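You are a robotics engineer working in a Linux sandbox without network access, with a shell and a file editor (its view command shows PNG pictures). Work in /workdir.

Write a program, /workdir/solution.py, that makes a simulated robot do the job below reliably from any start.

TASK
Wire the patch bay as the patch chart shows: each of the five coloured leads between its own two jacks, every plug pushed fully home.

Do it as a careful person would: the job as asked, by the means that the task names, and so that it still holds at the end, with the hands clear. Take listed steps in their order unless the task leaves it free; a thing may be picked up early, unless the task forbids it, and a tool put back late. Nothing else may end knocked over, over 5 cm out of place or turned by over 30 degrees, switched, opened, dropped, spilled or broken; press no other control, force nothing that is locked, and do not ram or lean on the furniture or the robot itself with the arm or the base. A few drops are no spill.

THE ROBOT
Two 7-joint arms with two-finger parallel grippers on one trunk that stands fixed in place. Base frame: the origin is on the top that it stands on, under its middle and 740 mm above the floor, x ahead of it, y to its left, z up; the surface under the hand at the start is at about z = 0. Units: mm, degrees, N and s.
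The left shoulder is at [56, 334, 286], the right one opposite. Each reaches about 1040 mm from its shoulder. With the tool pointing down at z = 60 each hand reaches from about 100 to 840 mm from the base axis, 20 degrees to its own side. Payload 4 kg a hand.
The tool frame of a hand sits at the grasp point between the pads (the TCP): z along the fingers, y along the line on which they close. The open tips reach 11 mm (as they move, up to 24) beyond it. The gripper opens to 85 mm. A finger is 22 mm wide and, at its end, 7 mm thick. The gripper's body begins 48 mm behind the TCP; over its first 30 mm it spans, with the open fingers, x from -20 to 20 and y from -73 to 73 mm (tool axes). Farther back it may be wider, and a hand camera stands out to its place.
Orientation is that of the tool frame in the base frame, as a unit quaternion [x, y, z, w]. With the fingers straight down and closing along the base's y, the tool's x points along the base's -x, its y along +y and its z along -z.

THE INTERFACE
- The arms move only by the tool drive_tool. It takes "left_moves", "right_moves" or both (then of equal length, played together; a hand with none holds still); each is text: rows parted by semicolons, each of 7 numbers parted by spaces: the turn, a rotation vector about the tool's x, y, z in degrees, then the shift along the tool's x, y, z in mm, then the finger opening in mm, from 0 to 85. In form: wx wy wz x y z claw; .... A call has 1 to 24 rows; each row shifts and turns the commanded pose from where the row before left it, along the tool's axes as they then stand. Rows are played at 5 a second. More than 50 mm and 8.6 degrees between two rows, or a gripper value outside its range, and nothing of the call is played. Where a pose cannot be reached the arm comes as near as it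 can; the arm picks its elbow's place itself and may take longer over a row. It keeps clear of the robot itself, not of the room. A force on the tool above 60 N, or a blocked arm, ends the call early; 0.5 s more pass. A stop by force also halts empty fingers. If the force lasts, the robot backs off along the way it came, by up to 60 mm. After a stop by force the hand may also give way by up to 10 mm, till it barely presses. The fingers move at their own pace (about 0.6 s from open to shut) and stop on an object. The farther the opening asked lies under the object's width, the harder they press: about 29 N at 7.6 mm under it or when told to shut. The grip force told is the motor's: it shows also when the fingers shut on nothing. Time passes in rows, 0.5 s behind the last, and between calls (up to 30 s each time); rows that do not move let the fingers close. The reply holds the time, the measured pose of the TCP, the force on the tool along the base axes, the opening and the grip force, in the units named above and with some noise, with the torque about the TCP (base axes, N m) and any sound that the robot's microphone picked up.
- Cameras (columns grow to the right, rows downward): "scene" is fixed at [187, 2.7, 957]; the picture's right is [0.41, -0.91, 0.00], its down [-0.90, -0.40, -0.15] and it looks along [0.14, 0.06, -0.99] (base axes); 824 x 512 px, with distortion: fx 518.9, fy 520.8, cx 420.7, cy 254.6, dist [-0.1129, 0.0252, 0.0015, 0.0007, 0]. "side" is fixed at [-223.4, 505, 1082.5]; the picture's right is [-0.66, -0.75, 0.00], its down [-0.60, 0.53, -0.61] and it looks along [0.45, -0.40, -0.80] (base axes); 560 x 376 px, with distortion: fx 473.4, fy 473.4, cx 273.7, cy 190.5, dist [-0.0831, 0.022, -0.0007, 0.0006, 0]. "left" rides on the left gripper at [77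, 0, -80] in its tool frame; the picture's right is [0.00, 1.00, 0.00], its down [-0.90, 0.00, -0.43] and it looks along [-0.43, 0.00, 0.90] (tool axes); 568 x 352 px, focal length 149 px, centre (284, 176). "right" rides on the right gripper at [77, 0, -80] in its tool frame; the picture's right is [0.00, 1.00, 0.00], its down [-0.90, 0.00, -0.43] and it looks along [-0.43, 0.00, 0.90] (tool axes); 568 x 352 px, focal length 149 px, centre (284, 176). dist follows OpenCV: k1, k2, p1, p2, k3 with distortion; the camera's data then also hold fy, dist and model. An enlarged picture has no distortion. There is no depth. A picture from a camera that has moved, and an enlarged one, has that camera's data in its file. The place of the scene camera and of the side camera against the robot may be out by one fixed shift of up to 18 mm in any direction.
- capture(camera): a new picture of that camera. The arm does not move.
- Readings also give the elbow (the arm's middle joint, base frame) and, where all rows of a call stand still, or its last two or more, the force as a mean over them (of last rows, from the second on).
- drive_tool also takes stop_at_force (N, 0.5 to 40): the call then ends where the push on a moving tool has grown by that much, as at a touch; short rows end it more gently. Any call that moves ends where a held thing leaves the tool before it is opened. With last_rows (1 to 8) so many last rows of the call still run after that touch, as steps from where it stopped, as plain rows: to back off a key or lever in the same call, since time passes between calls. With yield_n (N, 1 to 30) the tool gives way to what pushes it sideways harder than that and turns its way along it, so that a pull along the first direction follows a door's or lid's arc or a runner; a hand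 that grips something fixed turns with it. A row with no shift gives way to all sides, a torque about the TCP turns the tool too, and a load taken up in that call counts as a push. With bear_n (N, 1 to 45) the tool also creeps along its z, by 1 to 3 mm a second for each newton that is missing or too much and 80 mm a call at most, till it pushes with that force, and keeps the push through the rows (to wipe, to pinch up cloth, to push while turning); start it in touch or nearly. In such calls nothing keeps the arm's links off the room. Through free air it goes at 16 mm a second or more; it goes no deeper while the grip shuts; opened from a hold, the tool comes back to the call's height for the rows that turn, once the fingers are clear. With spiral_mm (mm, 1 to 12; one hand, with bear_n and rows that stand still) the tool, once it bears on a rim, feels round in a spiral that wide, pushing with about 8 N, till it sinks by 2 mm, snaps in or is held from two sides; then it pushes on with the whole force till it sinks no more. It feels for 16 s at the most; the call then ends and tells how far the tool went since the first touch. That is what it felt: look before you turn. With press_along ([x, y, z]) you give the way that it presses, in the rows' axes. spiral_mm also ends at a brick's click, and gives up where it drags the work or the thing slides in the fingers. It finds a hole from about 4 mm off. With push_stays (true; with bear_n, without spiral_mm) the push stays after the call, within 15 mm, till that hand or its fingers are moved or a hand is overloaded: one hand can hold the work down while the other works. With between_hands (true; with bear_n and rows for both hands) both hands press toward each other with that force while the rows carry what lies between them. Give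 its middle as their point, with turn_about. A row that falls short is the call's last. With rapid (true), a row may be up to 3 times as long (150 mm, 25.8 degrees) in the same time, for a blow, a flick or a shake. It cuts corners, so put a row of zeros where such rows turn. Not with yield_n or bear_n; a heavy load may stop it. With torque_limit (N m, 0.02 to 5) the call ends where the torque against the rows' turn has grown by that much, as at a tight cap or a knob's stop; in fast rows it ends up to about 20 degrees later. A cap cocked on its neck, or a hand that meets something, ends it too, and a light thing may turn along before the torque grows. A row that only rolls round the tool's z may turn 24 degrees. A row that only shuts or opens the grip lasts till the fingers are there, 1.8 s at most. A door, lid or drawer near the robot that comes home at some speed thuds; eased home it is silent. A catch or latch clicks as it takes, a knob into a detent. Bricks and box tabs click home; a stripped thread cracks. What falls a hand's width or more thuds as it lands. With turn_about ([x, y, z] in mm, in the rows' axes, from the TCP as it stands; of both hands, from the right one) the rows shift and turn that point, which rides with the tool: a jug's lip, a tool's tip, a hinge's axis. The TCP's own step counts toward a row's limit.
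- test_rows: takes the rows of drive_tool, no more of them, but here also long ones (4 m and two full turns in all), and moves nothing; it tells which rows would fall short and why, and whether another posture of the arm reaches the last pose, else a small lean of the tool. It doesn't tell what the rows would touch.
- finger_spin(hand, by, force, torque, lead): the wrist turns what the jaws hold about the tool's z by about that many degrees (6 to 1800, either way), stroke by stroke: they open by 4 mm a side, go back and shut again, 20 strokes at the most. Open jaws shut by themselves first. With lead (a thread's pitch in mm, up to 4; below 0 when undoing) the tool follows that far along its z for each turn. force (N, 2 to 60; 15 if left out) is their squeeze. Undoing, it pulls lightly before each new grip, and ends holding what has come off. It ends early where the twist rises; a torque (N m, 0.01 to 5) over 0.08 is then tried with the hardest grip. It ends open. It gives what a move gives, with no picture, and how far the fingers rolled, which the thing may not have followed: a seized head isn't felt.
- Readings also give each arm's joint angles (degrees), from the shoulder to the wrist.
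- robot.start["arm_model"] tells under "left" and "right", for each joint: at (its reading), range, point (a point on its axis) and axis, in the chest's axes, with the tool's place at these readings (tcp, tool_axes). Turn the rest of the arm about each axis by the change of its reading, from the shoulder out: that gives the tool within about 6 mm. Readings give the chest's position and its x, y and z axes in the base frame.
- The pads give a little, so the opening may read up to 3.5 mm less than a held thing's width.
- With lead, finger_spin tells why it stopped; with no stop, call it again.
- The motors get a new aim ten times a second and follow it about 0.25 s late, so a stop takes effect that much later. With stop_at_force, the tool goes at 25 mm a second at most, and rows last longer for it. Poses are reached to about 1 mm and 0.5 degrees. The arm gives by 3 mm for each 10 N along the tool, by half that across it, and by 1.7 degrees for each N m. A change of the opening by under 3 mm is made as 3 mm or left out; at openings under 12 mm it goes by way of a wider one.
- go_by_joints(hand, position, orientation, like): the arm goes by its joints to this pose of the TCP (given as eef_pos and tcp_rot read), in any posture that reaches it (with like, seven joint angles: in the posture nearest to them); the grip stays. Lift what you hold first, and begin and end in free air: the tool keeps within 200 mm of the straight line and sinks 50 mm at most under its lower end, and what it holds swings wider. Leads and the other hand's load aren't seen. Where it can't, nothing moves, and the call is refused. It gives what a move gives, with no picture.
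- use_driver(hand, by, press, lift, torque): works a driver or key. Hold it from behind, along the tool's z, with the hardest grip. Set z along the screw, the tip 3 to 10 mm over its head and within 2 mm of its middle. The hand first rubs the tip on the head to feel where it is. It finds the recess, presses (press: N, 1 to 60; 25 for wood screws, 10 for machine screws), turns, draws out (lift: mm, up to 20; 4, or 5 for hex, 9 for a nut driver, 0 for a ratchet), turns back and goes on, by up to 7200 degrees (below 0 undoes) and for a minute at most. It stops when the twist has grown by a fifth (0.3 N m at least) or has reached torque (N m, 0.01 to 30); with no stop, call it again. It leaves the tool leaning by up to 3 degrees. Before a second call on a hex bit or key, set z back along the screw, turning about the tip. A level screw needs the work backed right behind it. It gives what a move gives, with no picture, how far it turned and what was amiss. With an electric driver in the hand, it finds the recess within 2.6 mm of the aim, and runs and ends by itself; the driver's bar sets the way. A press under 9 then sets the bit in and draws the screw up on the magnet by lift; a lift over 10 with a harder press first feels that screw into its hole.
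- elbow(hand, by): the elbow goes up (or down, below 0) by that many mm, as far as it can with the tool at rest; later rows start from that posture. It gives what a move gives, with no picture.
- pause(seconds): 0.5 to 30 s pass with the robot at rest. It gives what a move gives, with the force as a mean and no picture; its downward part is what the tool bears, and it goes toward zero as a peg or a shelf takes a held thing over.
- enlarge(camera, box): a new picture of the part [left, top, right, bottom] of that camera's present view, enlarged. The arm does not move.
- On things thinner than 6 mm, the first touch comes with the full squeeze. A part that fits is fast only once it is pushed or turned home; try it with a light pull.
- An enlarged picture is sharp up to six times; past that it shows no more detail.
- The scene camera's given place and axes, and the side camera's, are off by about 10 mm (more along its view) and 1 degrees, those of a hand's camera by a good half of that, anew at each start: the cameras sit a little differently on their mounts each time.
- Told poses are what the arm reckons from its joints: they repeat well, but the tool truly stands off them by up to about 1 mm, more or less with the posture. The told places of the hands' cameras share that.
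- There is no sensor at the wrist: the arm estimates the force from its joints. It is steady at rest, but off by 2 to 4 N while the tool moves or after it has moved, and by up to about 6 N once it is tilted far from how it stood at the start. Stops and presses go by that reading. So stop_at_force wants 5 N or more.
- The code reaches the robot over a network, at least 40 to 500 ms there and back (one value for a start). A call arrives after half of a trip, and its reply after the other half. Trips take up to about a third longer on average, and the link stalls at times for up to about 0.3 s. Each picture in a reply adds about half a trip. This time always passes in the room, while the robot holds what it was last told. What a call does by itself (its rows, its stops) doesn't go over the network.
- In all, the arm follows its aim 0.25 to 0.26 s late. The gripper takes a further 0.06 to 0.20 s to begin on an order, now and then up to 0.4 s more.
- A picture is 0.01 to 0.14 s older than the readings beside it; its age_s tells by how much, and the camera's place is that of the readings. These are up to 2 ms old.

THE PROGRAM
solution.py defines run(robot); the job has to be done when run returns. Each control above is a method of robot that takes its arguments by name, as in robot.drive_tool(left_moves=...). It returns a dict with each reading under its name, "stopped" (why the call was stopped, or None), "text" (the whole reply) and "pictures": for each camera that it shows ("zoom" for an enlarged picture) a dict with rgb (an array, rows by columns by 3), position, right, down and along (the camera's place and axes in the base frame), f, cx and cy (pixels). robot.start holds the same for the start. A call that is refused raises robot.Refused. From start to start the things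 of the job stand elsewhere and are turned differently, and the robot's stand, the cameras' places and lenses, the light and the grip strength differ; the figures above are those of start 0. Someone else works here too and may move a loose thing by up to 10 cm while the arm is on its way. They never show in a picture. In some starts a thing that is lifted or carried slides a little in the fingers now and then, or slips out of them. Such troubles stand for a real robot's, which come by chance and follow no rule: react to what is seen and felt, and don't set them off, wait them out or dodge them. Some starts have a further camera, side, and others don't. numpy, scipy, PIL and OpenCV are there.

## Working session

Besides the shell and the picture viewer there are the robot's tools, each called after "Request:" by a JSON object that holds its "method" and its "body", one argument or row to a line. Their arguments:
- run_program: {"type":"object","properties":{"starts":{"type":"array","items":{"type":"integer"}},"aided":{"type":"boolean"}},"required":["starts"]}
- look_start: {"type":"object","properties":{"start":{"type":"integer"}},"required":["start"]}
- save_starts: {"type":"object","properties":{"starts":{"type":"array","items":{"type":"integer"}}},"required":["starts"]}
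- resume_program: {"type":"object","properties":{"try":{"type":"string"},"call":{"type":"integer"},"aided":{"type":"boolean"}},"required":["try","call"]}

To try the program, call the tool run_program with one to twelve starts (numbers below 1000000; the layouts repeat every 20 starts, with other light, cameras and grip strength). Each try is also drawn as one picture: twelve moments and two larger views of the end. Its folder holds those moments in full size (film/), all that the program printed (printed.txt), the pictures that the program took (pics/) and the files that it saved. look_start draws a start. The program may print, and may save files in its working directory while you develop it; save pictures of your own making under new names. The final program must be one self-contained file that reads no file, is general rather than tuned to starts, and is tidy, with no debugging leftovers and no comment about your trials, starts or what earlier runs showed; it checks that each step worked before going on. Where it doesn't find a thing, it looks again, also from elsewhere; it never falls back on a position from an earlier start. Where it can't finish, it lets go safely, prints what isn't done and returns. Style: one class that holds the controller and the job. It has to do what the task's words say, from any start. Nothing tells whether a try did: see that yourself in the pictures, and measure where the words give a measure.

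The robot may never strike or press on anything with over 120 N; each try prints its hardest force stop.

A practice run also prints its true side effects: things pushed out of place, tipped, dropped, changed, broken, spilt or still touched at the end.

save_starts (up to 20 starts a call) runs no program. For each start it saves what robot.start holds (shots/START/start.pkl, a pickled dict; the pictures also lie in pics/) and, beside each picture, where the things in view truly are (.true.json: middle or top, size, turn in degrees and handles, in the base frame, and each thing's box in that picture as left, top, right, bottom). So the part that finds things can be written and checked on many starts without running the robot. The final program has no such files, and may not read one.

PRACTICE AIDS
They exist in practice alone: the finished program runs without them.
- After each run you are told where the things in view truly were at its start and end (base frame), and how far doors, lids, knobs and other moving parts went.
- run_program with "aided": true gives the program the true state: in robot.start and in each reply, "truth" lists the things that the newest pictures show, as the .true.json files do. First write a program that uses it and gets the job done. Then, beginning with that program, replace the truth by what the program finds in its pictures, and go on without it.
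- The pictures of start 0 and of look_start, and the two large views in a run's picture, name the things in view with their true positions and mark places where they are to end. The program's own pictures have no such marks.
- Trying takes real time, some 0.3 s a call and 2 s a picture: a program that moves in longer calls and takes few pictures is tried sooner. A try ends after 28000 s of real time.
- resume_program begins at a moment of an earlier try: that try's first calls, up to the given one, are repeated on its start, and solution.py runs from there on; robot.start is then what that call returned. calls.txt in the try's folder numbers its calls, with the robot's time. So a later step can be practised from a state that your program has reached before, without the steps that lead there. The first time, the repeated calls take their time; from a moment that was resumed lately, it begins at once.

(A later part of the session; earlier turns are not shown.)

```bash
cd /workdir && cat src/g_job.py
```

```text
    # ------------------------------------------------------------ handling

    def holds_plug(self, hand):
        return 9.0 < self.readings[hand + "_opening"] < 17.0

    def sight(self, plan, colour):
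        """Looks at a plan's plug from close by; its pose, or None if it isn't there."""
        hand, where = plan["hand"], plan["plug"][:3]
        pictures = self.begin(plan) and self.take_pair(hand, plan["route"][:2], where, 65.0)
        if not pictures:
            return None
        self.look_for_bay(hand)
        near = [each for each, plugs in self.loose.items() if any(np.linalg.norm(plug[:3] - where) < 70 for plug in plugs)]
        self.note_plugs(pictures, near)
        plug = min(self.loose[colour], key=lambda plug: np.linalg.norm(plug[:3] - where), default=None)
        return plug if plug is not None and np.linalg.norm(plug[:3] - where) < 30 else None

    def take(self, plan, plug):
        """Grasps a plug from where the hand has looked at it, much as planned; the hold, or None with the hand empty."""
        hand, route = plan["hand"], plan["route"]
        options = []
        for grasp in self.grasps(hand, plug, plan["grasp"]["hold"][3], margin=0.0):
            change = wrap(grasp["stance"][3:] - route[3][3:])
            if np.linalg.norm(change) < 25:
                stance = np.r_[grasp["stance"][:3], route[3][3:] + change]
                options.append({"route": [backed(stance, far) for far in (np.linalg.norm(route[2] - route[3]), 18, 0)],
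                                "hold": grasp["hold"], "cost": grasp["cost"] + np.linalg.norm(change) / 40})
        grasp = self.playable(hand, options)
        if not grasp:
            return None
        if self.move(hand, grasp["route"][:2], step=30.0):
            self.move(hand, grasp["route"][2:], step=5.0, stop_at_force=10)
            if np.linalg.norm(self.tool(hand)[0] - grasp["route"][2][:3]) < 5.5:
                self.set_fingers(hand, 0.0)
                if self.holds_plug(hand):
                    return grasp["hold"]
        self.let_go(hand)
        return None

    def sight_hanging(self, hand, colour, route, near, reach, least):
        """Looks for a hanging plug from the first two stances of a route; its pose, or None."""
        pictures = self.take_pair(hand, route[:2], near + [[0, 0, 30], [0, 0, -50]], reach)
        return self.find_hanging(pictures, colour, near, reach, least) if pictures else None

    def await_hanging(self, hand, colour, route, spot):
        """Looks for the plug that hangs from the other hand, which shifts it if it is far off its spot; its pose, or None."""
        holder = other_than(hand)
        for count in range(3):
            self.ask("pause", seconds=5)
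            plug = self.sight_hanging(hand, colour, route, spot, 90.0, 1.3)
            if plug is None or count == 2 or (np.linalg.norm((spot - plug[:3])[:2]) < 45 and plug[2] > spot[2] - 15):
                break
            self.active, here = holder, self.stance(holder)
            there = shifted(here, spot - plug[:3])
            moved = self.play(holder, [[raised(here, there[2] + rise), raised(there, there[2] + rise), there]
                                       for rise in (60, 25, 0)], range(3), step=12.0)
            self.active = hand
            if not moved:
                break
        return plug

    def catch(self, hand, colour, showing, options):
        """Grasps the plug that hangs from the other hand; the hold, or None with the hand empty."""
        self.active = hand
        plan = self.choose(hand, options)
        self.set_fingers(hand, WIDE_GAP)
        if not (plan and self.begin(plan)):
            return None
        plug = self.await_hanging(hand, colour, plan["route"], showing["spot"])
        for _ in range(4):
            way = plug is not None and self.playable(hand, self.catch_ways(plug, showing["stance"]))
            if not way:
                break
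            before, plug = plug, self.sight_hanging(hand, colour, way["route"], plug[:3], 30.0, 1.6)
            if plug is not None and np.linalg.norm(plug[:3] - before[:3]) < 12:
                route = [shifted(stance, plug[:3] - before[:3]) for stance in way["route"][2:]]
                if self.move(hand, route, step=12.0):
                    self.set_fingers(hand, 0.0)
                    if self.holds_plug(hand):
                        return way["hold"]
                    self.set_fingers(hand, WIDE_GAP)
                self.move(hand, route[:1], step=12.0)
                self.ask("pause", seconds=6)
        self.play(hand, [plan["route"][1:2]], [0])
        return None

    def let_go(self, hand):
        """Opens the fingers and draws the hand back along them and up."""
        def ways_out(here):
            gone = np.linalg.norm(here[:3] - start[:3])
            backs = [shifted(drawn_back(here, max(far - gone, far / 3)), 12 * UP) for far in (150, 110, 70, 35, 0)]
            return [[back, raised(back, SAFE_Z)] for back in backs]

        start = self.stance(hand)
        self.set_fingers(hand, GAP if start[2] < 150 else WIDE_GAP)
        if not self.wriggle(hand, ways_out):
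            self.move(hand, [raised(self.stance(hand), SAFE_Z)], stop_at_force=8)

    def draw_up(self, hand, heights, force):
        """Slowly raises the hand, as nearly straight and as high as the arm can; False if a pull stops it."""
        here = self.stance(hand)
        inward = unit((self.models[hand]["points"][1] - here[:3]) * [1, 1, 0])
        routes, costs = [], []
        for height, far, slant in product(heights, (0, 70, 140, -70), (here[5], 0.0, -45.0)):
            top = raised(shifted(here, far * inward), height)
            routes.append([raised(here, 110), np.r_[top[:4], 0.0, slant]])
            costs.append((heights[0] - height) / 50 + abs(far) / 70 + abs(slant - here[5]) / 100)
        return self.play(hand, routes, costs, stop_at_force=force) or not self.readings["stopped"]

    def draw_to(self, hand, places, heading):
        """Draws a held lead to the first of these places that the hand can get to, its pin toward a heading if it can.

        False if a pull stops it.
        """
        here, routes, costs = self.stance(hand, heading), [], []
        for (rank, place), share, slant in product(enumerate(places), (0.0, 0.5, 1.0), (here[5], 0.0, -35.0)):
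            turn = share * (here[3] - heading)
            routes.append([np.r_[place, heading + turn, 0.0, slant]])
            costs.append(rank + abs(turn) / 60 + abs(slant - here[5]) / 70)
        return self.play(hand, routes, costs, stop_at_force=6) or not self.readings["stopped"]

    def tug_along(self, hand, start, heading, rise):
        """Draws a lead out along a ray for as long as it gives; whether it came all the way.

        The tugs are short, with slack between them, so that a cord that has hooked itself can't tip the bay.
        """
        way, drawn = pin_way(np.r_[start, heading, rise]), []
        nearest = max(np.linalg.norm(self.tool(hand)[0] - start), 75.0)
        self.draw_to(hand, [start + (nearest + more) * way for more in (0, 25, 55)], heading)
        while len(drawn) < 3 or drawn[-1] > drawn[-3] + 12:
            if self.draw_to(hand, [start + far * way for far in (370, 330, 290)], heading) or not self.holds_plug(hand):
                return True
            drawn.append((self.tool(hand)[0] - start) @ way)
            self.move(hand, [shifted(self.stance(hand), 30 * way)], step=5.0, stop_at_force=16)
            self.move(hand, [shifted(self.stance(hand), -45 * way)], step=10.0)
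        return False

    def work_free(self, hand, plug):
        """Works the cord of a held plug, which lay in this pose, out from under the bay; whether it came free.

        Steep pulls in line with the bay's middle raise its edge without dragging it. Where those
        gain nothing, it pulls more from the side that unwinds the cord from a foot.
        """
        entry, _ = self.cord_entry(plug)
        aside = np.sign(wrap(heading_of(entry) - heading_of(self.in_bay(plug[:3])[:2] - entry)))
        self.move(hand, [shifted(self.stance(hand), -12 * UP)], step=5.0)
        for turn, rise in TUGS:
            heading = self.bay[2] + heading_of(entry) + aside * turn
            if self.tug_along(hand, self.on_bay(np.r_[entry, -BAY_TOP]) + 25 * level(heading), heading, rise):
                return self.holds_plug(hand)
        return False

    def lift(self, hand, plug, hold):
        """Draws up a lead whose held plug lay in this pose; the hold once it hangs free, or None.

        Tugs may shift the bay, and turn the plug in the fingers until its pin points up.
        """
        freely = self.draw_up(hand, (330.0, 280.0), 6)
        if not ((freely or self.work_free(hand, plug)) and self.draw_up(hand, (480.0, 420.0, 360.0), 10) and self.holds_plug(hand)):
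            return None
        if freely:
            return hold
        self.look_for_bay(hand)
        hold = self.measure_hold(hand, hold)
        return hold_for(110.0) if hold is None else hold

    def put_back(self, hand, grasp):
        """Lowers a lead that won't come up to where it was grasped, and lets go of it."""
        ends = [raised(grasp, height) for height in (grasp[2] + 10, 80, 120)]
        self.play(hand, [[raised(end, 150), end] for end in ends], range(0, 6, 2), stop_at_force=10)
        self.let_go(hand)

    def lay_down(self, hand):
        """Lowers a held lead to a free place where plugs have lain before, or else where it is, and lets go of it."""
        here = self.stance(hand)
        ends = [np.r_[spot, 35.0, here[3] + turn, 0, 0] for spot in self.desk[:24] for turn in (0, -60, 60, -120, 120)]
        others = [plug[:3] for plug in self.loose_ones()]
        costs = [np.linalg.norm(end - here) / 200 + 3 * any(np.linalg.norm(end[:3] - other) < 90 for other in others)
                 + 3 * ramp(self.room_distance(end[:3]), 90, 30) + 6 * ramp(self.body_distance(hand, end[:3]), 130, 60)
                 for end in ends]
        if not self.play(hand, [[raised(here, 420), raised(end, 420), end] for end in ends], costs, step=25.0):
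            here = self.stance(hand)
            self.play(hand, [[np.r_[here[:2], height, here[3:]]] for height in (40, 90, 140, 200)], range(0, 8, 2), stop_at_force=8)
        self.let_go(hand)

    def stand_over(self, hand, jack, hold):
        """The route that stands a held plug over a jack and takes it home; None if there is no room.

        If the arm can't play one from its posture, it changes that first.
        """
        here, ways = self.stance(hand), self.insertions(hand, jack, hold)
        way = self.playable(hand, [
            {"route": [raised(self.over(home), here[2]), self.over(home), home],
             "cost": way["cost"] + abs(home[3] - here[3]) / 45}
            for way in ways for home in self.windings(way["stance"], here[3])])
        if way:
            return way["route"]
        plan = self.choose(hand, [dict(way, route=[self.over(way["stance"]), way["stance"]]) for way in ways])
        return [plan["route"][0], *plan["route"]] if plan and self.begin(plan) else None

    def line_up(self, hand, jack, grasped):
        """Stands the held plug over a jack, as both measure; the stance in which it will be home, or None."""
        route = self.stand_over(hand, jack, grasped) if firm(grasped) else None
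        for _ in range(5):
            if not route:
                break
            if self.among_cords(hand):
                self.wriggle(hand, lambda here: [route[:2], route[1:2]], 8, 4)
            else:
                self.move(hand, route[:2], step=30.0)
            if np.linalg.norm(self.tool(hand)[0] - route[1][:3]) > 20 or not self.holds_plug(hand):
                break
            hold = self.measure_hold(hand, grasped)
            if hold is None and self.move(hand, [shifted(self.stance(hand), 30 * UP)]):
                hold = self.measure_hold(hand, grasped)
            if hold is None or not firm(hold):
                break
            picture = self.photograph(hand, self.on_bay(JACKS[jack]), 85.0)
            if not (self.track_bay(picture, 0.3) or self.look_for_bay(hand) or self.track_bay(picture)):
                break
            route = self.stand_over(hand, jack, hold)
            miss = route and route[1] - self.stance(hand, route[1][3])
            if route and np.linalg.norm(miss[:2]) < 25 and np.linalg.norm(miss[3:]) < 9:
                return shifted(route[2], self.jack_places(picture)[jack] - self.on_bay(JACKS[jack]))
        return None

    def sweep_to(self, hand, home, heading):
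        """Brings the pin down beside its jack and low across it, to push the cords that lie there out of its way."""
        high, low = shifted(self.over(home), 30 * UP), shifted(home, UP * (PIN_LENGTH + 3))
        routes = [[shifted(high, before * level(heading)), shifted(low, before * level(heading)),
                   shifted(low, -beyond * level(heading)), low] for before, beyond in ((23, 23), (23, 12), (16, 16), (16, 5))]
        self.move(hand, [high], step=25.0)
        self.play(hand, routes, range(0, 8, 2), step=5.0, stop_at_force=12)

    def enter(self, hand, home, offsets):
        """Feels for the jack's mouth at these offsets; once the pin is in, the force that was felt before; or None.

        It gives up where the pin is stopped above the bay's top.
        """
        for offset in offsets:
            aim = shifted(home, turned(home[3]) @ np.r_[offset, 0])
            if not self.move(hand, [shifted(aim, UP * (PIN_LENGTH + 5))], step=25.0) or not self.holds_plug(hand):
                return None
            rest = self.force(hand)
            self.move(hand, [shifted(aim, UP * (PIN_LENGTH - 12))], step=2.5, stop_at_force=10)
            tip = self.stance(hand)[2] - aim[2] - PIN_LENGTH
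            self.last_tips.append(tip)
            if tip < -7:
                return rest
            if tip > 3.5:
                return None
            self.move(hand, [shifted(self.stance(hand, home[3]), 8 * UP)])
        return None

    def push_home(self, hand, home, rest):
        """Pushes the pin down its jack, giving way to what it feels sideways; whether the plug was heard to snap home."""
        self.heard.discard("snap")
        aim = self.tool(hand)[0]
        depth = aim[2] - home[2] + 4
        self.last_push = []
        for _ in range(9):
            snapped, step = "snap" in self.heard, np.r_[GIVE * (self.force(hand) - rest)[:2], -depth]
            self.move(hand, [shifted(self.stance(hand), step)], step=3.0, stop_at_force=40)
            aim, push = aim + step, (self.force(hand) - rest)[2]
            self.last_push.append(np.round([self.stance(hand)[2] - home[2], push, np.linalg.norm((self.force(hand) - rest)[:2])], 1).tolist())
            if snapped or self.readings["stopped"] or push > (14 if "snap" in self.heard else 32):
                break
            depth = 2.0 if "snap" in self.heard else 3.0
        ease = UP * GIVE * push if self.readings["stopped"] else 0.8 * (self.tool(hand)[0] - aim)
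        self.move(hand, [shifted(self.stance(hand), ease)])
        self.last_push.append(np.round([*ease, *(self.force(hand) - rest)], 1).tolist())
        return "snap" in self.heard

    def plug_in(self, hand, colour, jack, hold, anchor):
        """Puts a held plug, whose twin is at the anchor, into a jack; whether it went home."""
        self.anchor = anchor
        outward = self.bay[2] + 90 * np.sign(JACKS[jack, 1])
        for count, (offsets, sweep) in enumerate(TRIES):
            home = self.line_up(hand, jack, hold)
            if home is None:
                break
            if sweep is not None:
                self.sweep_to(hand, home, outward + sweep)
            rest = self.enter(hand, home, offsets)
            if rest is not None and self.push_home(hand, home, rest):
                self.seated[jack] = colour
                break
            self.setbacks += [home] * (count % 2)
            self.move(hand, [raised(self.stance(hand), self.over(home)[2])], step=15.0)
        self.anchor = None
        return jack in self.seated

    def hand_over(self, hand, hold):
        """Raises a hand until the lead can hang from it once the other hand lets go."""
        self.active = hand
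        plug, heading = self.tool(other_than(hand))[0], self.stance(hand)[3]
        tops = [self.hanger(plug - slack * UP, heading, slant, hold) for slack in (50, 100, 150) for slant in (-45.0, -10.0)]
        self.wriggle(hand, lambda here: [[top] for top in tops], 8, 8)

    def hold_both(self, colour, hold):
        """Has the free hand catch the twin of the active hand's plug; the pairing that they stand ready for, or None."""
        hand, other = self.active, other_than(self.active)
        for count in range(9):
            self.take_turn(hand)
            showing = self.holds_plug(hand) and self.choose(hand, self.showings(hand, colour, hold))
            if not showing and (hand in self.parked or not self.holds_plug(hand)):
                break
            if not showing:
                self.park(hand)
                continue
            options = self.catches(other, colour, showing)
            trial = self.choose(other, options)
            shown = trial and trial["cost"] < 6.5 + count and self.begin(showing) and self.holds_plug(hand)
            caught = self.catch(other, colour, showing, options) if shown else None
            if caught is not None:
                self.play(other, [[raised(showing["stance"], self.stance(other)[2] + 25)]], [0], step=30.0)
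                self.active = hand
                self.play(hand, [showing["route"][1:2]], [0], step=30.0)
                if np.linalg.norm(self.tool(hand)[0] - showing["route"][1][:3]) < 50:
                    self.active = other
                    self.play(other, [[showing["stance"]]], [0], step=30.0)
                    return dict(showing, holds={hand: hold, other: caught})
                self.hand_over(hand, hold)
                self.active = other
                self.let_go(other)
            self.setbacks.append(showing["stance"])
        self.take_turn(hand)
        return None

    def seat_first(self, colour, hold):
        """Seats one plug of the lead that the active hand holds up, catching anew a plug that won't go in.

        The hand that holds the lead afterwards is the active one; gives its hold.
        """
        for _ in range(4):
            pair = self.hold_both(colour, hold)
            if not pair:
                break
            first = self.active = pair["first"]
            second, hold = other_than(first), pair["holds"][first]
            way = pair["ways"][first]
            done = "anew" not in way and self.plug_in(first, colour, way["jack"], hold, self.tool(second)[0])
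            if done or self.holds_plug(second):
                hold = pair["holds"][second]
                if not done:
                    self.hand_over(second, hold)
                self.active = first
                self.let_go(first)
                self.take_turn(second)
            if done:
                break
        return hold

    def best_pick(self, options_of):
        """The cheapest plan of either hand among its options to take something, with that hand ready; or None."""
        hand, other = self.active, other_than(self.active)
        plan = self.choose(hand, options_of(hand))
        if not plan or plan["cost"] > 2.5:
            options = options_of(other)
            better = self.choose(other, options)
            if better and (not plan or better["cost"] < plan["cost"] - 1):
                self.take_turn(other)
                plan = self.choose(other, options)
        if plan and self.openings[self.active] != GAP:
            self.set_fingers(self.active, GAP)
        return plan

    def fetch_out(self, colour):
        """Lifts a lead whose plugs are out of reach or of sight by its cord, and lays it down in the open."""
        spots, self.cords[colour], self.loose[colour] = self.cords[colour], [], []
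        plan = self.best_pick(lambda hand: self.cord_picks(hand, spots))
        if not (plan and self.begin(plan)):
            return
        hand, (_, above, grasp) = plan["hand"], plan["route"]
        self.setbacks.append(grasp)
        if self.move(hand, [above], stop_at_force=10):
            self.move(hand, [shifted(grasp, -3 * UP)], step=3.0, stop_at_force=7)
            self.set_fingers(hand, 0.0)
            if self.draw_up(hand, (330.0, 280.0), 8):
                self.lay_down(hand)
                return
        self.put_back(hand, grasp)

    def take_loose(self, colour, variety):
        """Finds a lead on the desk and lifts it by one of its plugs; the hold, or None."""
        self.search_desk([colour], 30, 1, variety)
        if len(self.loose[colour]) == 1:
            self.survey(self.loose[colour][0], variety)
        plan = self.best_pick(lambda hand: self.picks(hand, self.loose[colour]))
        if not plan or (variety and plan["cost"] > 9):
            self.fetch_out(colour)
            return None
        plug = self.sight(plan, colour)
        hold = None if plug is None else self.take(plan, plug)
        lifted = None if hold is None else self.lift(self.active, plug, hold)
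        if lifted is not None:
            return lifted
        if self.holds_plug(self.active):
            self.put_back(self.active, plan["route"][3])
        elif hold is not None:
            self.let_go(self.active)
        self.setbacks.append(plan["route"][3])
        self.survey(plan["plug"], variety)
        return None

    def take_seated(self, jack):
        """Pulls a plug out of its jack; the hold, or None."""
        colour = self.seated.pop(jack)
        plan = self.best_pick(lambda hand: self.picks(hand, [self.seated_plug(jack)]))
        if plan and self.begin(plan):
            self.look_for_bay(self.active)
            hold = self.take(plan, self.seated_plug(jack))
            if hold is not None:
                self.move(self.active, [shifted(self.stance(self.active), (PIN_LENGTH + 15) * UP)], step=8.0)
                if self.holds_plug(self.active):
                    self.heard.discard("pop")
                    self.proud.pop(jack, None)
                    return hold
                self.let_go(self.active)
            self.setbacks.append(plan["route"][3])
        self.seated[jack] = colour
        self.inspect()
        return None

    def wire(self, colour, variety):
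        """One try at getting a lead into its jacks; a lead that is partly in is pulled and plugged anew."""
        taken = sorted(set(self.wiring[colour]) & set(self.seated), key=lambda jack: jack not in self.proud)
        hold = self.take_seated(taken[0]) if taken else self.take_loose(colour, variety)
        if hold is None:
            return
        self.loose[colour], self.cords[colour] = [], []
        if len(taken) == 1:
            self.draw_up(self.active, (480.0, 420.0, 360.0), 10)
        if len(taken) < 2:
            hold = self.seat_first(colour, hold)
        hand, jacks = self.active, self.open_jacks(colour)
        if len(jacks) == 2 and self.holds_plug(hand):
            self.lay_down(hand)
            return
        if len(jacks) == 1 and self.holds_plug(hand):
            twin = self.seated_plug(sum(self.wiring[colour]) - jacks[0])
            if not self.plug_in(hand, colour, jacks[0], hold, twin[:3]):
                self.play(hand, [[shifted(self.stance(hand), -drop * UP)] for drop in (70, 45, 20)], range(3), stop_at_force=7)
        self.let_go(hand)
        if self.is_wired(colour):
            self.setbacks = []

    def is_wired(self, colour):
        return all(jack in self.seated and jack not in self.proud for jack in self.wiring[colour])

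    # ------------------------------------------------------------ the job

    def find_things(self):
        """Finds the bay and the chart from afar, with the hands drawn aside if need be; whether they show."""
        pictures = self.robot.start["pictures"]
        for _ in range(4):
            found = [self.find_bay(picture, (380, 0), (280, 620)) for picture in pictures.values()]
            best, share, _ = max(found, key=lambda each: each[1])
            if share > 0.65:
                self.bay = np.median([bay for bay, share, _ in found if share > 0.65 and np.abs(bay - best).max() < 60], 0)
                self.chart, _ = self.find_chart(list(pictures.values()))
                return True
            for hand, side in zip(HANDS, (1, -1)):
                self.move(hand, [shifted(self.stance(hand), [-30.0, 60.0 * side, 40.0])])
            pictures = {name: self.ask("capture", camera=name)["pictures"][name] for name in pictures}
        return False

    def read_wiring(self):
        """Reads the chart from close by, from another side if it doesn't read plainly."""
        hand = self.active
        for turn in (0, 30, -30, 15, -15):
            middle = self.on_chart(self.chart[None], np.zeros((1, 2)))[0, 0]
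            options = self.views_of(hand, middle, 300.0, (25.0, 45.0))
            for option in options:
                option["cost"] = abs(wrap(option["route"][0][3] - self.chart[2] - 90 - turn)) / 20
            plan = self.choose(hand, [option for option in options if option["cost"] < 3])
            if plan and self.begin(plan):
                picture = self.photograph(hand, middle, 190.0)
                chart, plainness = self.find_chart([picture])
                if plainness > 0.75:
                    self.chart = chart
                    self.wiring = self.read_chart(picture)
                    if self.wiring:
                        return True
        return False

    def get_bearings(self):
        """Finds the bay, sets the hands' cameras right and reads the chart; whether the work can begin."""
        if not self.find_things():
            return False
        for hand in 2 * HANDS:
            if hand not in self.mounts:
                self.take_turn(hand)
                self.calibrate(hand)
        for hand in reversed(self.mounts) if len(self.mounts) == 2 else ():
            self.take_turn(hand)
            if self.read_wiring():
                return True
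        return False

    def inspect(self):
        """Looks at the bay from several sides and notes the plugs that have left their jacks or stand proud.

        Unless a plug was heard to leave its jack, it takes plain signs to doubt one.
        """
        hand, seen_from, views = self.active, [], []
        self.take_turn(hand)
        for _ in range(8):
            if len(views) < 4 and self.fresh_view(hand, self.views_of(hand, self.on_bay(20 * UP), 330.0, (35.0,)), seen_from):
                self.tag = "inspect"
                picture = self.photograph(hand, self.on_bay(JACKS + 20 * UP), 30.0)
                if self.track_bay(picture) or self.look_for_bay(hand):
                    views.append((picture, self.jack_places(picture)))
        findings = {jack: self.rise_of(views, jack) for jack in self.seated if views}
        doubts = {jack: max((fit - at_home) / 0.3, (1.2 - at_home) / 0.35) for jack, (_, fit, at_home) in findings.items()}
        limit = np.clip(max(doubts.values(), default=0.0), 0.25, 1.0) if "pop" in self.heard else 1.0
        self.heard.discard("pop")
        for jack, (rise, fit, _) in findings.items():
            self.proud.pop(jack, None)
            if doubts[jack] >= limit and fit < 1.15:
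                del self.seated[jack]
            elif doubts[jack] >= limit:
                self.proud[jack] = rise

    def run(self):
        if not self.get_bearings():
            print("Not done: the bay or the chart could not be made out.")
            return
        self.search_desk(self.wiring, 4, 2)
        order = self.wiring_order()
        for lap in range(4):
            for colour, count in product(order, range(3)):
                if not self.is_wired(colour):
                    self.wire(colour, variety=2.0 * (lap + count > 1))
                    if "pop" in self.heard:
                        self.inspect()
            self.inspect()
            if all(map(self.is_wired, order)):
                break
        self.park(self.active)
        for colour in order:
            if not self.is_wired(colour):
                print(f"Not done: the {colour} lead is not home in both of its jacks.")
```

```bash
cd /workdir && cat src/b_arm.py src/c_move.py
```

```text
    # ------------------------------------------------------------ arm model

    @staticmethod
    def arm_model(told, chest, axes):
        spins = unit(np.array(told["axis"]) @ axes)
        return {"at": np.radians(told["at"]), "range": np.radians(told["range"]),
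                "points": chest + np.array(told["point"]) @ axes, "spins": spins,
                "skews": np.array([np.cross(np.eye(3), spin) for spin in spins]),
                "tcp": chest + np.array(told["tcp"]) @ axes,
                "axes": Rotation.from_matrix((np.array(told["tool_axes"]) @ axes).T).as_matrix()}

    def forward(self, hand, joints):
        """Tool place and axes, joint places and joint axes for a batch of postures."""
        model = self.models[hand]
        turn, shift = np.tile(np.eye(3), (len(joints), 1, 1)), np.zeros((len(joints), 3))
        points, spins = [], []
        for angle, point, spin, skew in zip((joints - model["at"]).T, model["points"], model["spins"], model["skews"]):
            points.append(turn @ point + shift)
            spins.append(turn @ spin)
            angle = angle[:, None, None]
            turn = turn @ (np.eye(3) + np.sin(angle) * skew + (1 - np.cos(angle)) * (skew @ skew))
            shift = points[-1] - turn @ point
        return turn @ model["tcp"] + shift, turn @ model["axes"], np.stack(points, 1), np.stack(spins, 1)

    def step_toward(self, hand, joints, stances):
        """One least-squares step of a batch of postures, as the arm takes it, and how far off they were."""
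        place, axes, points, spins = self.forward(hand, joints)
        twist = Rotation.from_matrix(axes_of(stances) @ axes.transpose(0, 2, 1)).as_rotvec()
        error = np.hstack([(stances[:, :3] - place) / 1000, twist])
        motion = np.concatenate([np.cross(spins, place[:, None] - points) / 1000, spins], 2)
        low, high = self.models[hand]["range"].T
        free = np.ones(joints.shape)
        for _ in range(2):
            weighted = motion * free[..., None]
            system = motion.transpose(0, 2, 1) @ weighted + 1e-4 * np.eye(6)
            change = np.clip((weighted @ np.linalg.solve(system, error[..., None]))[..., 0], -0.5, 0.5)
            free[(joints + change < low) | (joints + change > high)] = 1e-4
        return np.clip(joints + change, low, high), np.linalg.norm(error * [1000, 1000, 1000, 200, 200, 200], axis=1)

    def posture(self, hand):
        return np.radians(self.readings[hand + "_joint angles"])

    def tool(self, hand):
        axes = Rotation.from_quat(self.readings[hand + "_tcp_rot"]).as_matrix()
        return np.array(self.readings[hand + "_eef_pos"], float), axes

    def force(self, hand):
        return np.array(self.readings[hand + "_contact_force"], float)

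    def stance(self, hand, near=0.0):
        """The hand's stance, with its heading within half a turn of the one given."""
        stance = stance_of(*self.tool(hand))
        stance[3] = near + wrap(stance[3] - near)
        return stance

    # ------------------------------------------------------------ clearances

    def on_bay(self, points):
        return np.r_[self.bay[:2], BAY_TOP] + points @ turned(self.bay[2]).T

    def in_bay(self, points):
        return (points - np.r_[self.bay[:2], BAY_TOP]) @ turned(self.bay[2])

    def room_distance(self, points):
        """How far points are from the bay, its plugs, the chart and the wall behind the chart."""
        local = self.in_bay(points)
        out = np.concatenate([np.abs(local[..., :2]) - BAY_HALF, local[..., 2:]], -1)
        distance = np.linalg.norm(np.maximum(out, 0), axis=-1) + np.minimum(out.max(-1), 0)
        over = np.maximum(local[..., 2] - (BARREL_HALF - BOOT_END), 0) ** 2
        for jack in self.seated:
            aside = (local[..., 0] - JACKS[jack, 0]) ** 2 + (local[..., 1] - JACKS[jack, 1]) ** 2
            distance = np.minimum(distance, np.sqrt(aside + over) - BARREL_RADIUS)
        return np.minimum(distance, self.chart_distance(points) + 3 - 11 * ramp(points[..., 2], 60, 160))

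    def chart_distance(self, points):
        """How far points are from the chart and from the wall behind it."""
        x, y, z = np.moveaxis((points - np.r_[self.chart[:2], 0]) @ turned(self.chart[2]), -1, 0)
        ahead = z * np.sin(CHART_LEAN) - y * np.cos(CHART_LEAN)
        chart = np.maximum(np.maximum(np.abs(x) - CHART_HALF_WIDTH, z - CHART_TOP), ahead)
        wall = WALL_BEHIND - WALL_ASKEW * np.maximum(np.abs(x) - CHART_HALF_WIDTH, 0) - y
        return np.minimum(chart, wall)

    def body_distance(self, hand, points):
        """How far points are from the mast, the arms' feet and the other arm, unless that is yet to be parked."""
        other = other_than(hand)
        rods = [([-100, 0, 80], [45, 0, 80], 42), ([0, 0, 0], [0, 0, 60], 48), ([0, 0, 100], [-200, 0, 950], 30)]
        for model in self.models.values():
            rods.append((model["points"][1] * [1, 1, 0], model["points"][1], 55))
        if other != self.active:
            tool, _, joints, _ = self.forward(other, self.posture(other)[None])
            chain = [*joints[0, [1, 3, 5]], tool[0]]
            rods += [(a, b, 75) for a, b in zip(chain, chain[1:])]
        return np.min([to_segment(points, np.array(a, float), np.array(b, float)) - r for a, b, r in rods], 0)

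    def hand_clearance(self, hand, places, axes):
        """The least room round the hand in each pose, or slack of its lead; the fingers' ends may touch the desk."""
        points = places[..., None, :] + HAND_BALLS[:, :3] @ np.swapaxes(axes, -1, -2)
        distance = self.room_distance(points)
        rest = points[..., FINGER_BALLS:, :]
        shoulder = self.models[hand]["points"][1]
        distance[..., FINGER_BALLS:] = np.min([distance[..., FINGER_BALLS:], rest[..., 2], self.body_distance(hand, rest),
                                               to_segment(rest, shoulder, shoulder + 300 * UP) - 65], 0)
        room = (distance - HAND_BALLS[:, 3]).min(-1)
        if self.anchor is None or not self.holds_plug(hand):
            return room
        return np.minimum(room, TETHER - np.linalg.norm(places - self.anchor, axis=-1))

    def loops(self):
        """For each finished lead, the ends of a line round which its cord is apt to be."""
        return [self.on_bay(JACKS[jacks] + 95 * UP) for jacks in self.wiring.values() if set(jacks) <= set(self.seated)]

    def loop_cost(self, stances):
        """How deep the hand's body is among the cords of the finished leads, in each stance."""
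        points = stances[:, None, :3] + HAND_BALLS[-12:, :3] @ axes_of(stances).transpose(0, 2, 1)
        aparts = [(to_segment(points, *loop) - HAND_BALLS[-12:, 3]).min(1) for loop in self.loops()]
        return sum((0.8 * ramp(apart, 70, -30) for apart in aparts), np.zeros(len(stances)))

    def setback_cost(self, stances):
        """How often something has failed near each stance, counting double where the hand was turned alike."""
        cost = np.zeros(len(stances))
        for failed in self.setbacks:
            alike = np.linalg.norm(wrap(stances[:, 3:] - failed[3:]), axis=1) < 25
            cost += ramp(np.linalg.norm(stances[:, :3] - failed[:3], axis=1), 45, 30) * (1 + alike)
        return cost

    def arm_clearance(self, hand, joints):
        """The least room round the elbow and forearm in each posture."""
        points = self.forward(hand, joints)[2]
        points = np.stack([(points[:, 1] + 2 * points[:, 3]) / 3, points[:, 3],
                           (points[:, 3] + points[:, 4]) / 2, points[:, 4], points[:, 5]], 1)
        distance = np.min([self.room_distance(points), self.body_distance(hand, points), points[..., 2]], 0)
        return (distance - ARM_RADII).min(1)

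    # ------------------------------------------------------------ planning

    def strain_of(self, hand, joints, room):
        """How near each posture is to the joints' limits, to straight or overbent joints and to the things round it."""
        angles = np.degrees(joints)
        low, high = np.degrees(self.models[hand]["range"].T)
        slack = np.minimum(angles - low, high - angles)
        return (ramp(slack.min(1), 12, 0) + 2 * ramp(slack[:, [3, 5]].min(1), 8, 0) + 2 * ramp(room, 20, 0)
                + ramp(angles[:, 3], 40, 15) + ramp(angles[:, 5], 18, 3) + 2 * ramp(angles[:, [1, 5]].min(1), -12, -35))

    def follow(self, hand, joints, routes):
        """Plays routes on the model from these postures: each one's strain, inf where it fails, and last posture."""
        length = max(map(len, routes))
        routes = np.array([np.vstack([route, np.tile(route[-1], (length - len(route), 1))]) for route in routes])
        joints, strain = joints.copy(), np.zeros(len(routes))
        tightest = min(self.arm_clearance(hand, self.posture(hand)[None])[0] - 3, 0)
        overbent = np.minimum(joints[:, 5] - 0.1, WRIST_OVERBENT)
        for row in range(length):
            live = np.flatnonzero(np.isfinite(strain))
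            if not len(live):
                break
            now = joints[live]
            for _ in range(3):
                now, error = self.step_toward(hand, now, routes[live, row])
            room = self.arm_clearance(hand, now)
            jump = np.degrees(np.abs(now - joints[live]).max(1))
            cost = self.strain_of(hand, now, room) + ramp(jump, 14, 30)
            cost[(error > 1.5) | (room < tightest) | (jump > 30) | (now[:, 5] < overbent[live])] = np.inf
            joints[live], strain[live] = now, np.maximum(strain[live], cost)
        return strain, joints

    def postures_for(self, hand, stances):
        """For each stance, elbow-up postures with the elbow swung differently; NaN where there is none."""
        foot = self.models[hand]["points"][1]
        wrists = stances[:, :3] - 310 * axes_of(stances)[..., 2] - foot
        spin = self.models[hand]["spins"][0, 2]
        found = []
        for swing in (0, -35, 35, -70, 70):
            joints = np.tile(np.radians([0.0, 30, swing, 95, 0, 60, 0]), (len(stances), 1))
            place, _, points, _ = self.forward(hand, joints[:1])
            joints[:, 0] = np.radians(wrap(spin * (heading_of(wrists) - heading_of(points[0, 5] - foot))))
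            place, axes, _, spins = self.forward(hand, joints)
            want = axes_of(stances)[..., 0]
            joints[:, 6] = np.clip(np.arctan2(np.sum(np.cross(axes[..., 0], want) * spins[:, 6], 1),
                                              np.sum(axes[..., 0] * want, 1)), -3.0, 3.0)
            for _ in range(14):
                joints, error = self.step_toward(hand, joints, stances)
            joints[(error > 0.5) | (joints[:, 5] < WRIST_OVERBENT)] = np.nan
            found.append(joints)
        return np.stack(found, 1)

    def swing_is_clear(self, hand, start, end):
        """Whether the arm stays clear, and near the straight line, while its joints go from start to end.

        A hand that holds a lead has to keep pointing down, or the cord would fall over it.
        """
        joints = np.linspace(start, end, 25)
        places, axes, _, _ = self.forward(hand, joints)
        return (places[:, 2].min() > min(places[0, 2], places[-1, 2]) - 25
                and to_segment(places, places[0], places[-1] + 0.01).max() < 180
                and (axes[:, 2, 2].max() < -0.3 or not self.holds_plug(hand))
                and self.hand_clearance(hand, places, axes).min() > 0 and self.arm_clearance(hand, joints).min() > 0)

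    def reachable(self, hand, choices, stance_in=lambda choice: choice["stance"]):
        """The choices whose stance the arm can take with room for its hand and elbow, each with the strain of it."""
        if not choices:
            return []
        stances, places = np.unique([stance_in(choice) for choice in choices], axis=0, return_inverse=True)
        postures = self.postures_for(hand, stances).reshape(-1, 7)
        room = self.arm_clearance(hand, np.nan_to_num(postures))
        strains = np.where((room > 0) & np.isfinite(postures[:, 0]), self.strain_of(hand, postures, room), np.inf)
        strains = strains.reshape(len(stances), -1).min(1)
        strains[self.hand_clearance(hand, stances[:, :3], axes_of(stances)) < 0] = np.inf
        return [dict(choice, strain=strain) for choice, strain in zip(choices, strains[places.ravel()]) if strain < np.inf]

    def clear_batches(self, hand, options):
        """The cheapest of the options whose routes leave the hand room, some at a time."""
        clear = (option for option in sorted(options, key=lambda option: option["cost"])
                 if self.route_clearance(hand, option["route"]) >= 0)
        return islice(iter(lambda: list(islice(clear, 40)), []), 5)

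    def choose(self, hand, options):
        """The cheapest option that the arm can play, with its "hand", "lead_in" and "swing" filled in; or None.

        An option has a cost and a route of stances. The hand rises, comes over the route's
        beginning, either in a straight line or by a swing of its joints, and sinks to it. Stances
        for "later" have to be within reach from the route's end once the other arm has made room.
        """
        for batch in self.clear_batches(hand, options):
            for plan in sorted(self.ways_into(hand, batch), key=lambda plan: plan["cost"]):
                if plan["swing"] is None or self.swing_is_clear(hand, self.risen_posture(hand), plan["swing"]):
                    return plan
        return None

    def playable(self, hand, options):
        """The cheapest option whose route the hand can play from where it is; or None."""
        for batch in self.clear_batches(hand, options):
            routes = [in_rows([self.stance(hand, option["route"][0][3]), *option["route"]]) for option in batch]
            costs, _ = self.follow(hand, np.tile(self.posture(hand), (len(batch), 1)), routes)
            if np.isfinite(costs).any():
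                return batch[np.argmin(costs + [option["cost"] for option in batch])]
        return None

    def ways_into(self, hand, options):
        """A plan for each way in which the arm can come to an option's route and play it."""
        here, posture = self.stance(hand), self.posture(hand)
        tightest = min(self.route_clearance(hand, [here]) - 3, 0)
        tops = np.array([raised(option["route"][0], SAFE_Z) for option in options])
        trials = []
        for option, top, postures in zip(options, tops, self.postures_for(hand, tops)):
            for laps in (-360, 0, 360):
                start = np.r_[here[:3], top[3] + wrap(here[3] - top[3]) + laps, here[4:]]
                lead_in = [start, raised(start, SAFE_Z), top]
                if abs(start[3] - top[3]) < 300 and self.route_clearance(hand, lead_in) >= tightest:
                    trials.append((dict(option, lead_in=lead_in, swing=None), posture, len(in_rows(lead_in)) / 50))
            trials += [(dict(option, lead_in=[top], swing=joints), joints, 0.4 + np.abs(joints - posture).max() / 4)
                       for joints in postures if np.isfinite(joints).all()]
        if not trials:
            return []
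        strains, ends = self.follow(hand, np.array([joints for _, joints, _ in trials]),
                                    [in_rows([*plan["lead_in"], *plan["route"]]) for plan, _, _ in trials])
        if "later" in options[0]:
            active, self.active = self.active, other_than(hand)
            strains += self.follow(hand, ends, [in_rows([plan["route"][-1], *plan["later"]]) for plan, _, _ in trials])[0]
            self.active = active
        return [dict(plan, hand=hand, cost=plan["cost"] + effort + strain)
                for (plan, _, effort), strain in zip(trials, strains) if np.isfinite(strain)]

    def risen_posture(self, hand):
        joints = self.posture(hand)[None]
        here = self.stance(hand)
        for stance in in_rows([here, raised(here, SAFE_Z)]):
            for _ in range(2):
                joints, _ = self.step_toward(hand, joints, stance[None])
        return joints[0]

    def route_clearance(self, hand, route):
        rows = in_rows(route)
        return self.hand_clearance(hand, rows[:, :3], axes_of(rows)).min()

    # ------------------------------------------------------------ motion

    def ask(self, control, **arguments):
        """Calls one of the robot's controls and notes what its microphone picked up."""
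        reply = getattr(self.robot, control)(**arguments)
        self.heard.update(sound for sound in ("snap", "pop") if sound in reply["text"])
        return reply

    def row_texts(self, hand, stances, step=45.0, turn=7.5):
        """The rows that take the hand from where it is through the stances."""
        rows = in_rows([self.stance(hand, stances[0][3]), *stances], step, turn)
        axes = axes_of(rows)
        back = axes[:-1].transpose(0, 2, 1)
        turns = Rotation.from_matrix(back @ axes[1:]).as_rotvec(degrees=True) if len(rows) > 1 else []
        shifts = (back @ np.diff(rows[:, :3], axis=0)[..., None])[..., 0]
        return [" ".join(f"{x:.3f}" for x in (*w, *s, self.openings[hand])) for w, s in zip(turns, shifts)]

    def drive(self, hand, rows, **guard):
        """Plays rows; False if the robot stopped them early."""
        for first in range(0, len(rows), 24):
            self.readings = self.ask("drive_tool", **{hand + "_moves": ";".join(rows[first:first + 24])}, **guard)
            if self.readings["stopped"]:
                return False
        return True

    def move(self, hand, stances, step=45.0, turn=7.5, **guard):
        """Goes through the stances; False if the hand did not arrive."""
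        self.readings = dict(self.readings, stopped=None)
        if not self.drive(hand, self.row_texts(hand, stances, step, turn), **guard):
            return False
        miss = self.stance(hand, stances[-1][3]) - stances[-1]
        return np.linalg.norm(miss[:3]) < 8 and np.linalg.norm(miss[3:]) < 4

    def play(self, hand, routes, costs, **how):
        """Goes along the cheapest of these routes that the arm can play; False if it can't, or did not arrive."""
        self.readings = dict(self.readings, stopped=None)
        way = self.playable(hand, [{"route": route, "cost": cost} for route, cost in zip(routes, costs)])
        return bool(way) and self.move(hand, way["route"], **how)

    def among_cords(self, hand):
        place = self.tool(hand)[0]
        return place[2] < SAFE_Z - 5 and any(to_segment(place, *loop) < 200 for loop in self.loops())

    def wriggle(self, hand, routes_from, force=6, tries=16):
        """Feels its way along the first that it can of the routes from a stance; whether it got to the end.

        Where a cord holds the hand back, it gives that some slack, slips out from under it and tries anew.
        """
        start = self.stance(hand)
        for slip in islice(cycle(SLIPS), tries):
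            routes = routes_from(self.stance(hand, start[3]))
            arrived = self.play(hand, routes, range(0, 2 * len(routes), 2), stop_at_force=force)
            if not self.readings["stopped"]:
                return arrived
            here = self.stance(hand, start[3])
            slack = shifted(here, (start - here)[:3] * 30 / max(np.linalg.norm((start - here)[:3]), 30))
            self.play(hand, [[slack]], [0], step=15.0)
            side = -1 if here[5] > 0 else 1
            slip = np.r_[turned(here[3]) @ (np.array(slip[:3]) * [side, 1, 1]), np.array(slip[3:]) * [1, 1, side]]
            self.play(hand, [[slack + share * slip] for share in (1.0, 0.6, 0.3)], range(3), stop_at_force=7)
        return False

    def set_fingers(self, hand, opening):
        self.openings[hand] = opening
        self.drive(hand, [f"0 0 0 0 0 0 {opening}"] * 2)

    def swing(self, hand, posture):
        """Takes the arm to a posture by its joints, in legs short enough for it to find its way; whether it did."""
        joints = np.linspace(self.posture(hand), posture, 25)
        places, axes, _, _ = self.forward(hand, joints)
        turn = Rotation.from_matrix(axes[1:] @ axes[:-1].transpose(0, 2, 1)).magnitude().sum()
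        done, leg = 0, 24 // min(1 + int(np.degrees(turn) / 130), 4)
        while done < 24 and leg > 1:
            k = min(done + leg, 24)
            try:
                self.readings = self.ask("go_by_joints", hand=hand, position=places[k].tolist(),
                                         orientation=Rotation.from_matrix(axes[k]).as_quat().tolist(),
                                         like=np.degrees(joints[k]).tolist())
            except self.robot.Refused:
                leg //= 2
                continue
            if self.readings["stopped"]:
                return False
            done = k
        return done == 24

    def begin(self, plan):
        """Brings the hand to the first stance of a chosen plan; whether it arrived."""
        hand = plan["hand"]
        self.parked.discard(hand)
        if self.among_cords(hand):
            self.wriggle(hand, lambda here: [[raised(here, SAFE_Z)]])
        if plan["swing"] is not None:
            self.move(hand, [raised(self.stance(hand), SAFE_Z)])
            if not self.swing(hand, plan["swing"]):
                return False
        return self.move(hand, [*plan["lead_in"][-2:], plan["route"][0]])

    def park(self, hand):
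        """Draws a hand up beside its own shoulder, on the side away from the other arm."""
        if hand in self.parked:
            return
        side = 1 if hand == "left" else -1
        foot = self.models[hand]["points"][1] * [1, 1, 0]
        heading, heights = self.stance(hand)[3], (500.0, 400.0) if self.holds_plug(hand) else (400.0,)
        options = []
        for bearing in side * np.arange(-60.0, 91.0, 15.0):
            for turn, height in product((0, -60, 60, -120, 120, 180), heights):
                stance = np.r_[foot + 260 * level(bearing) + height * UP, heading + turn, 0, 0]
                if self.route_clearance(hand, [stance]) > 40:
                    options.append({"route": [stance], "cost": abs(bearing - 75 * side) / 20 + (heights[0] - height) / 40})
        plan = self.choose(hand, options)
        if plan and self.begin(plan):
            self.parked.add(hand)

    def take_turn(self, hand):
        """Clears the other arm out of this one's way."""
        self.active = other_than(hand)
        self.park(self.active)
        self.active = hand
```

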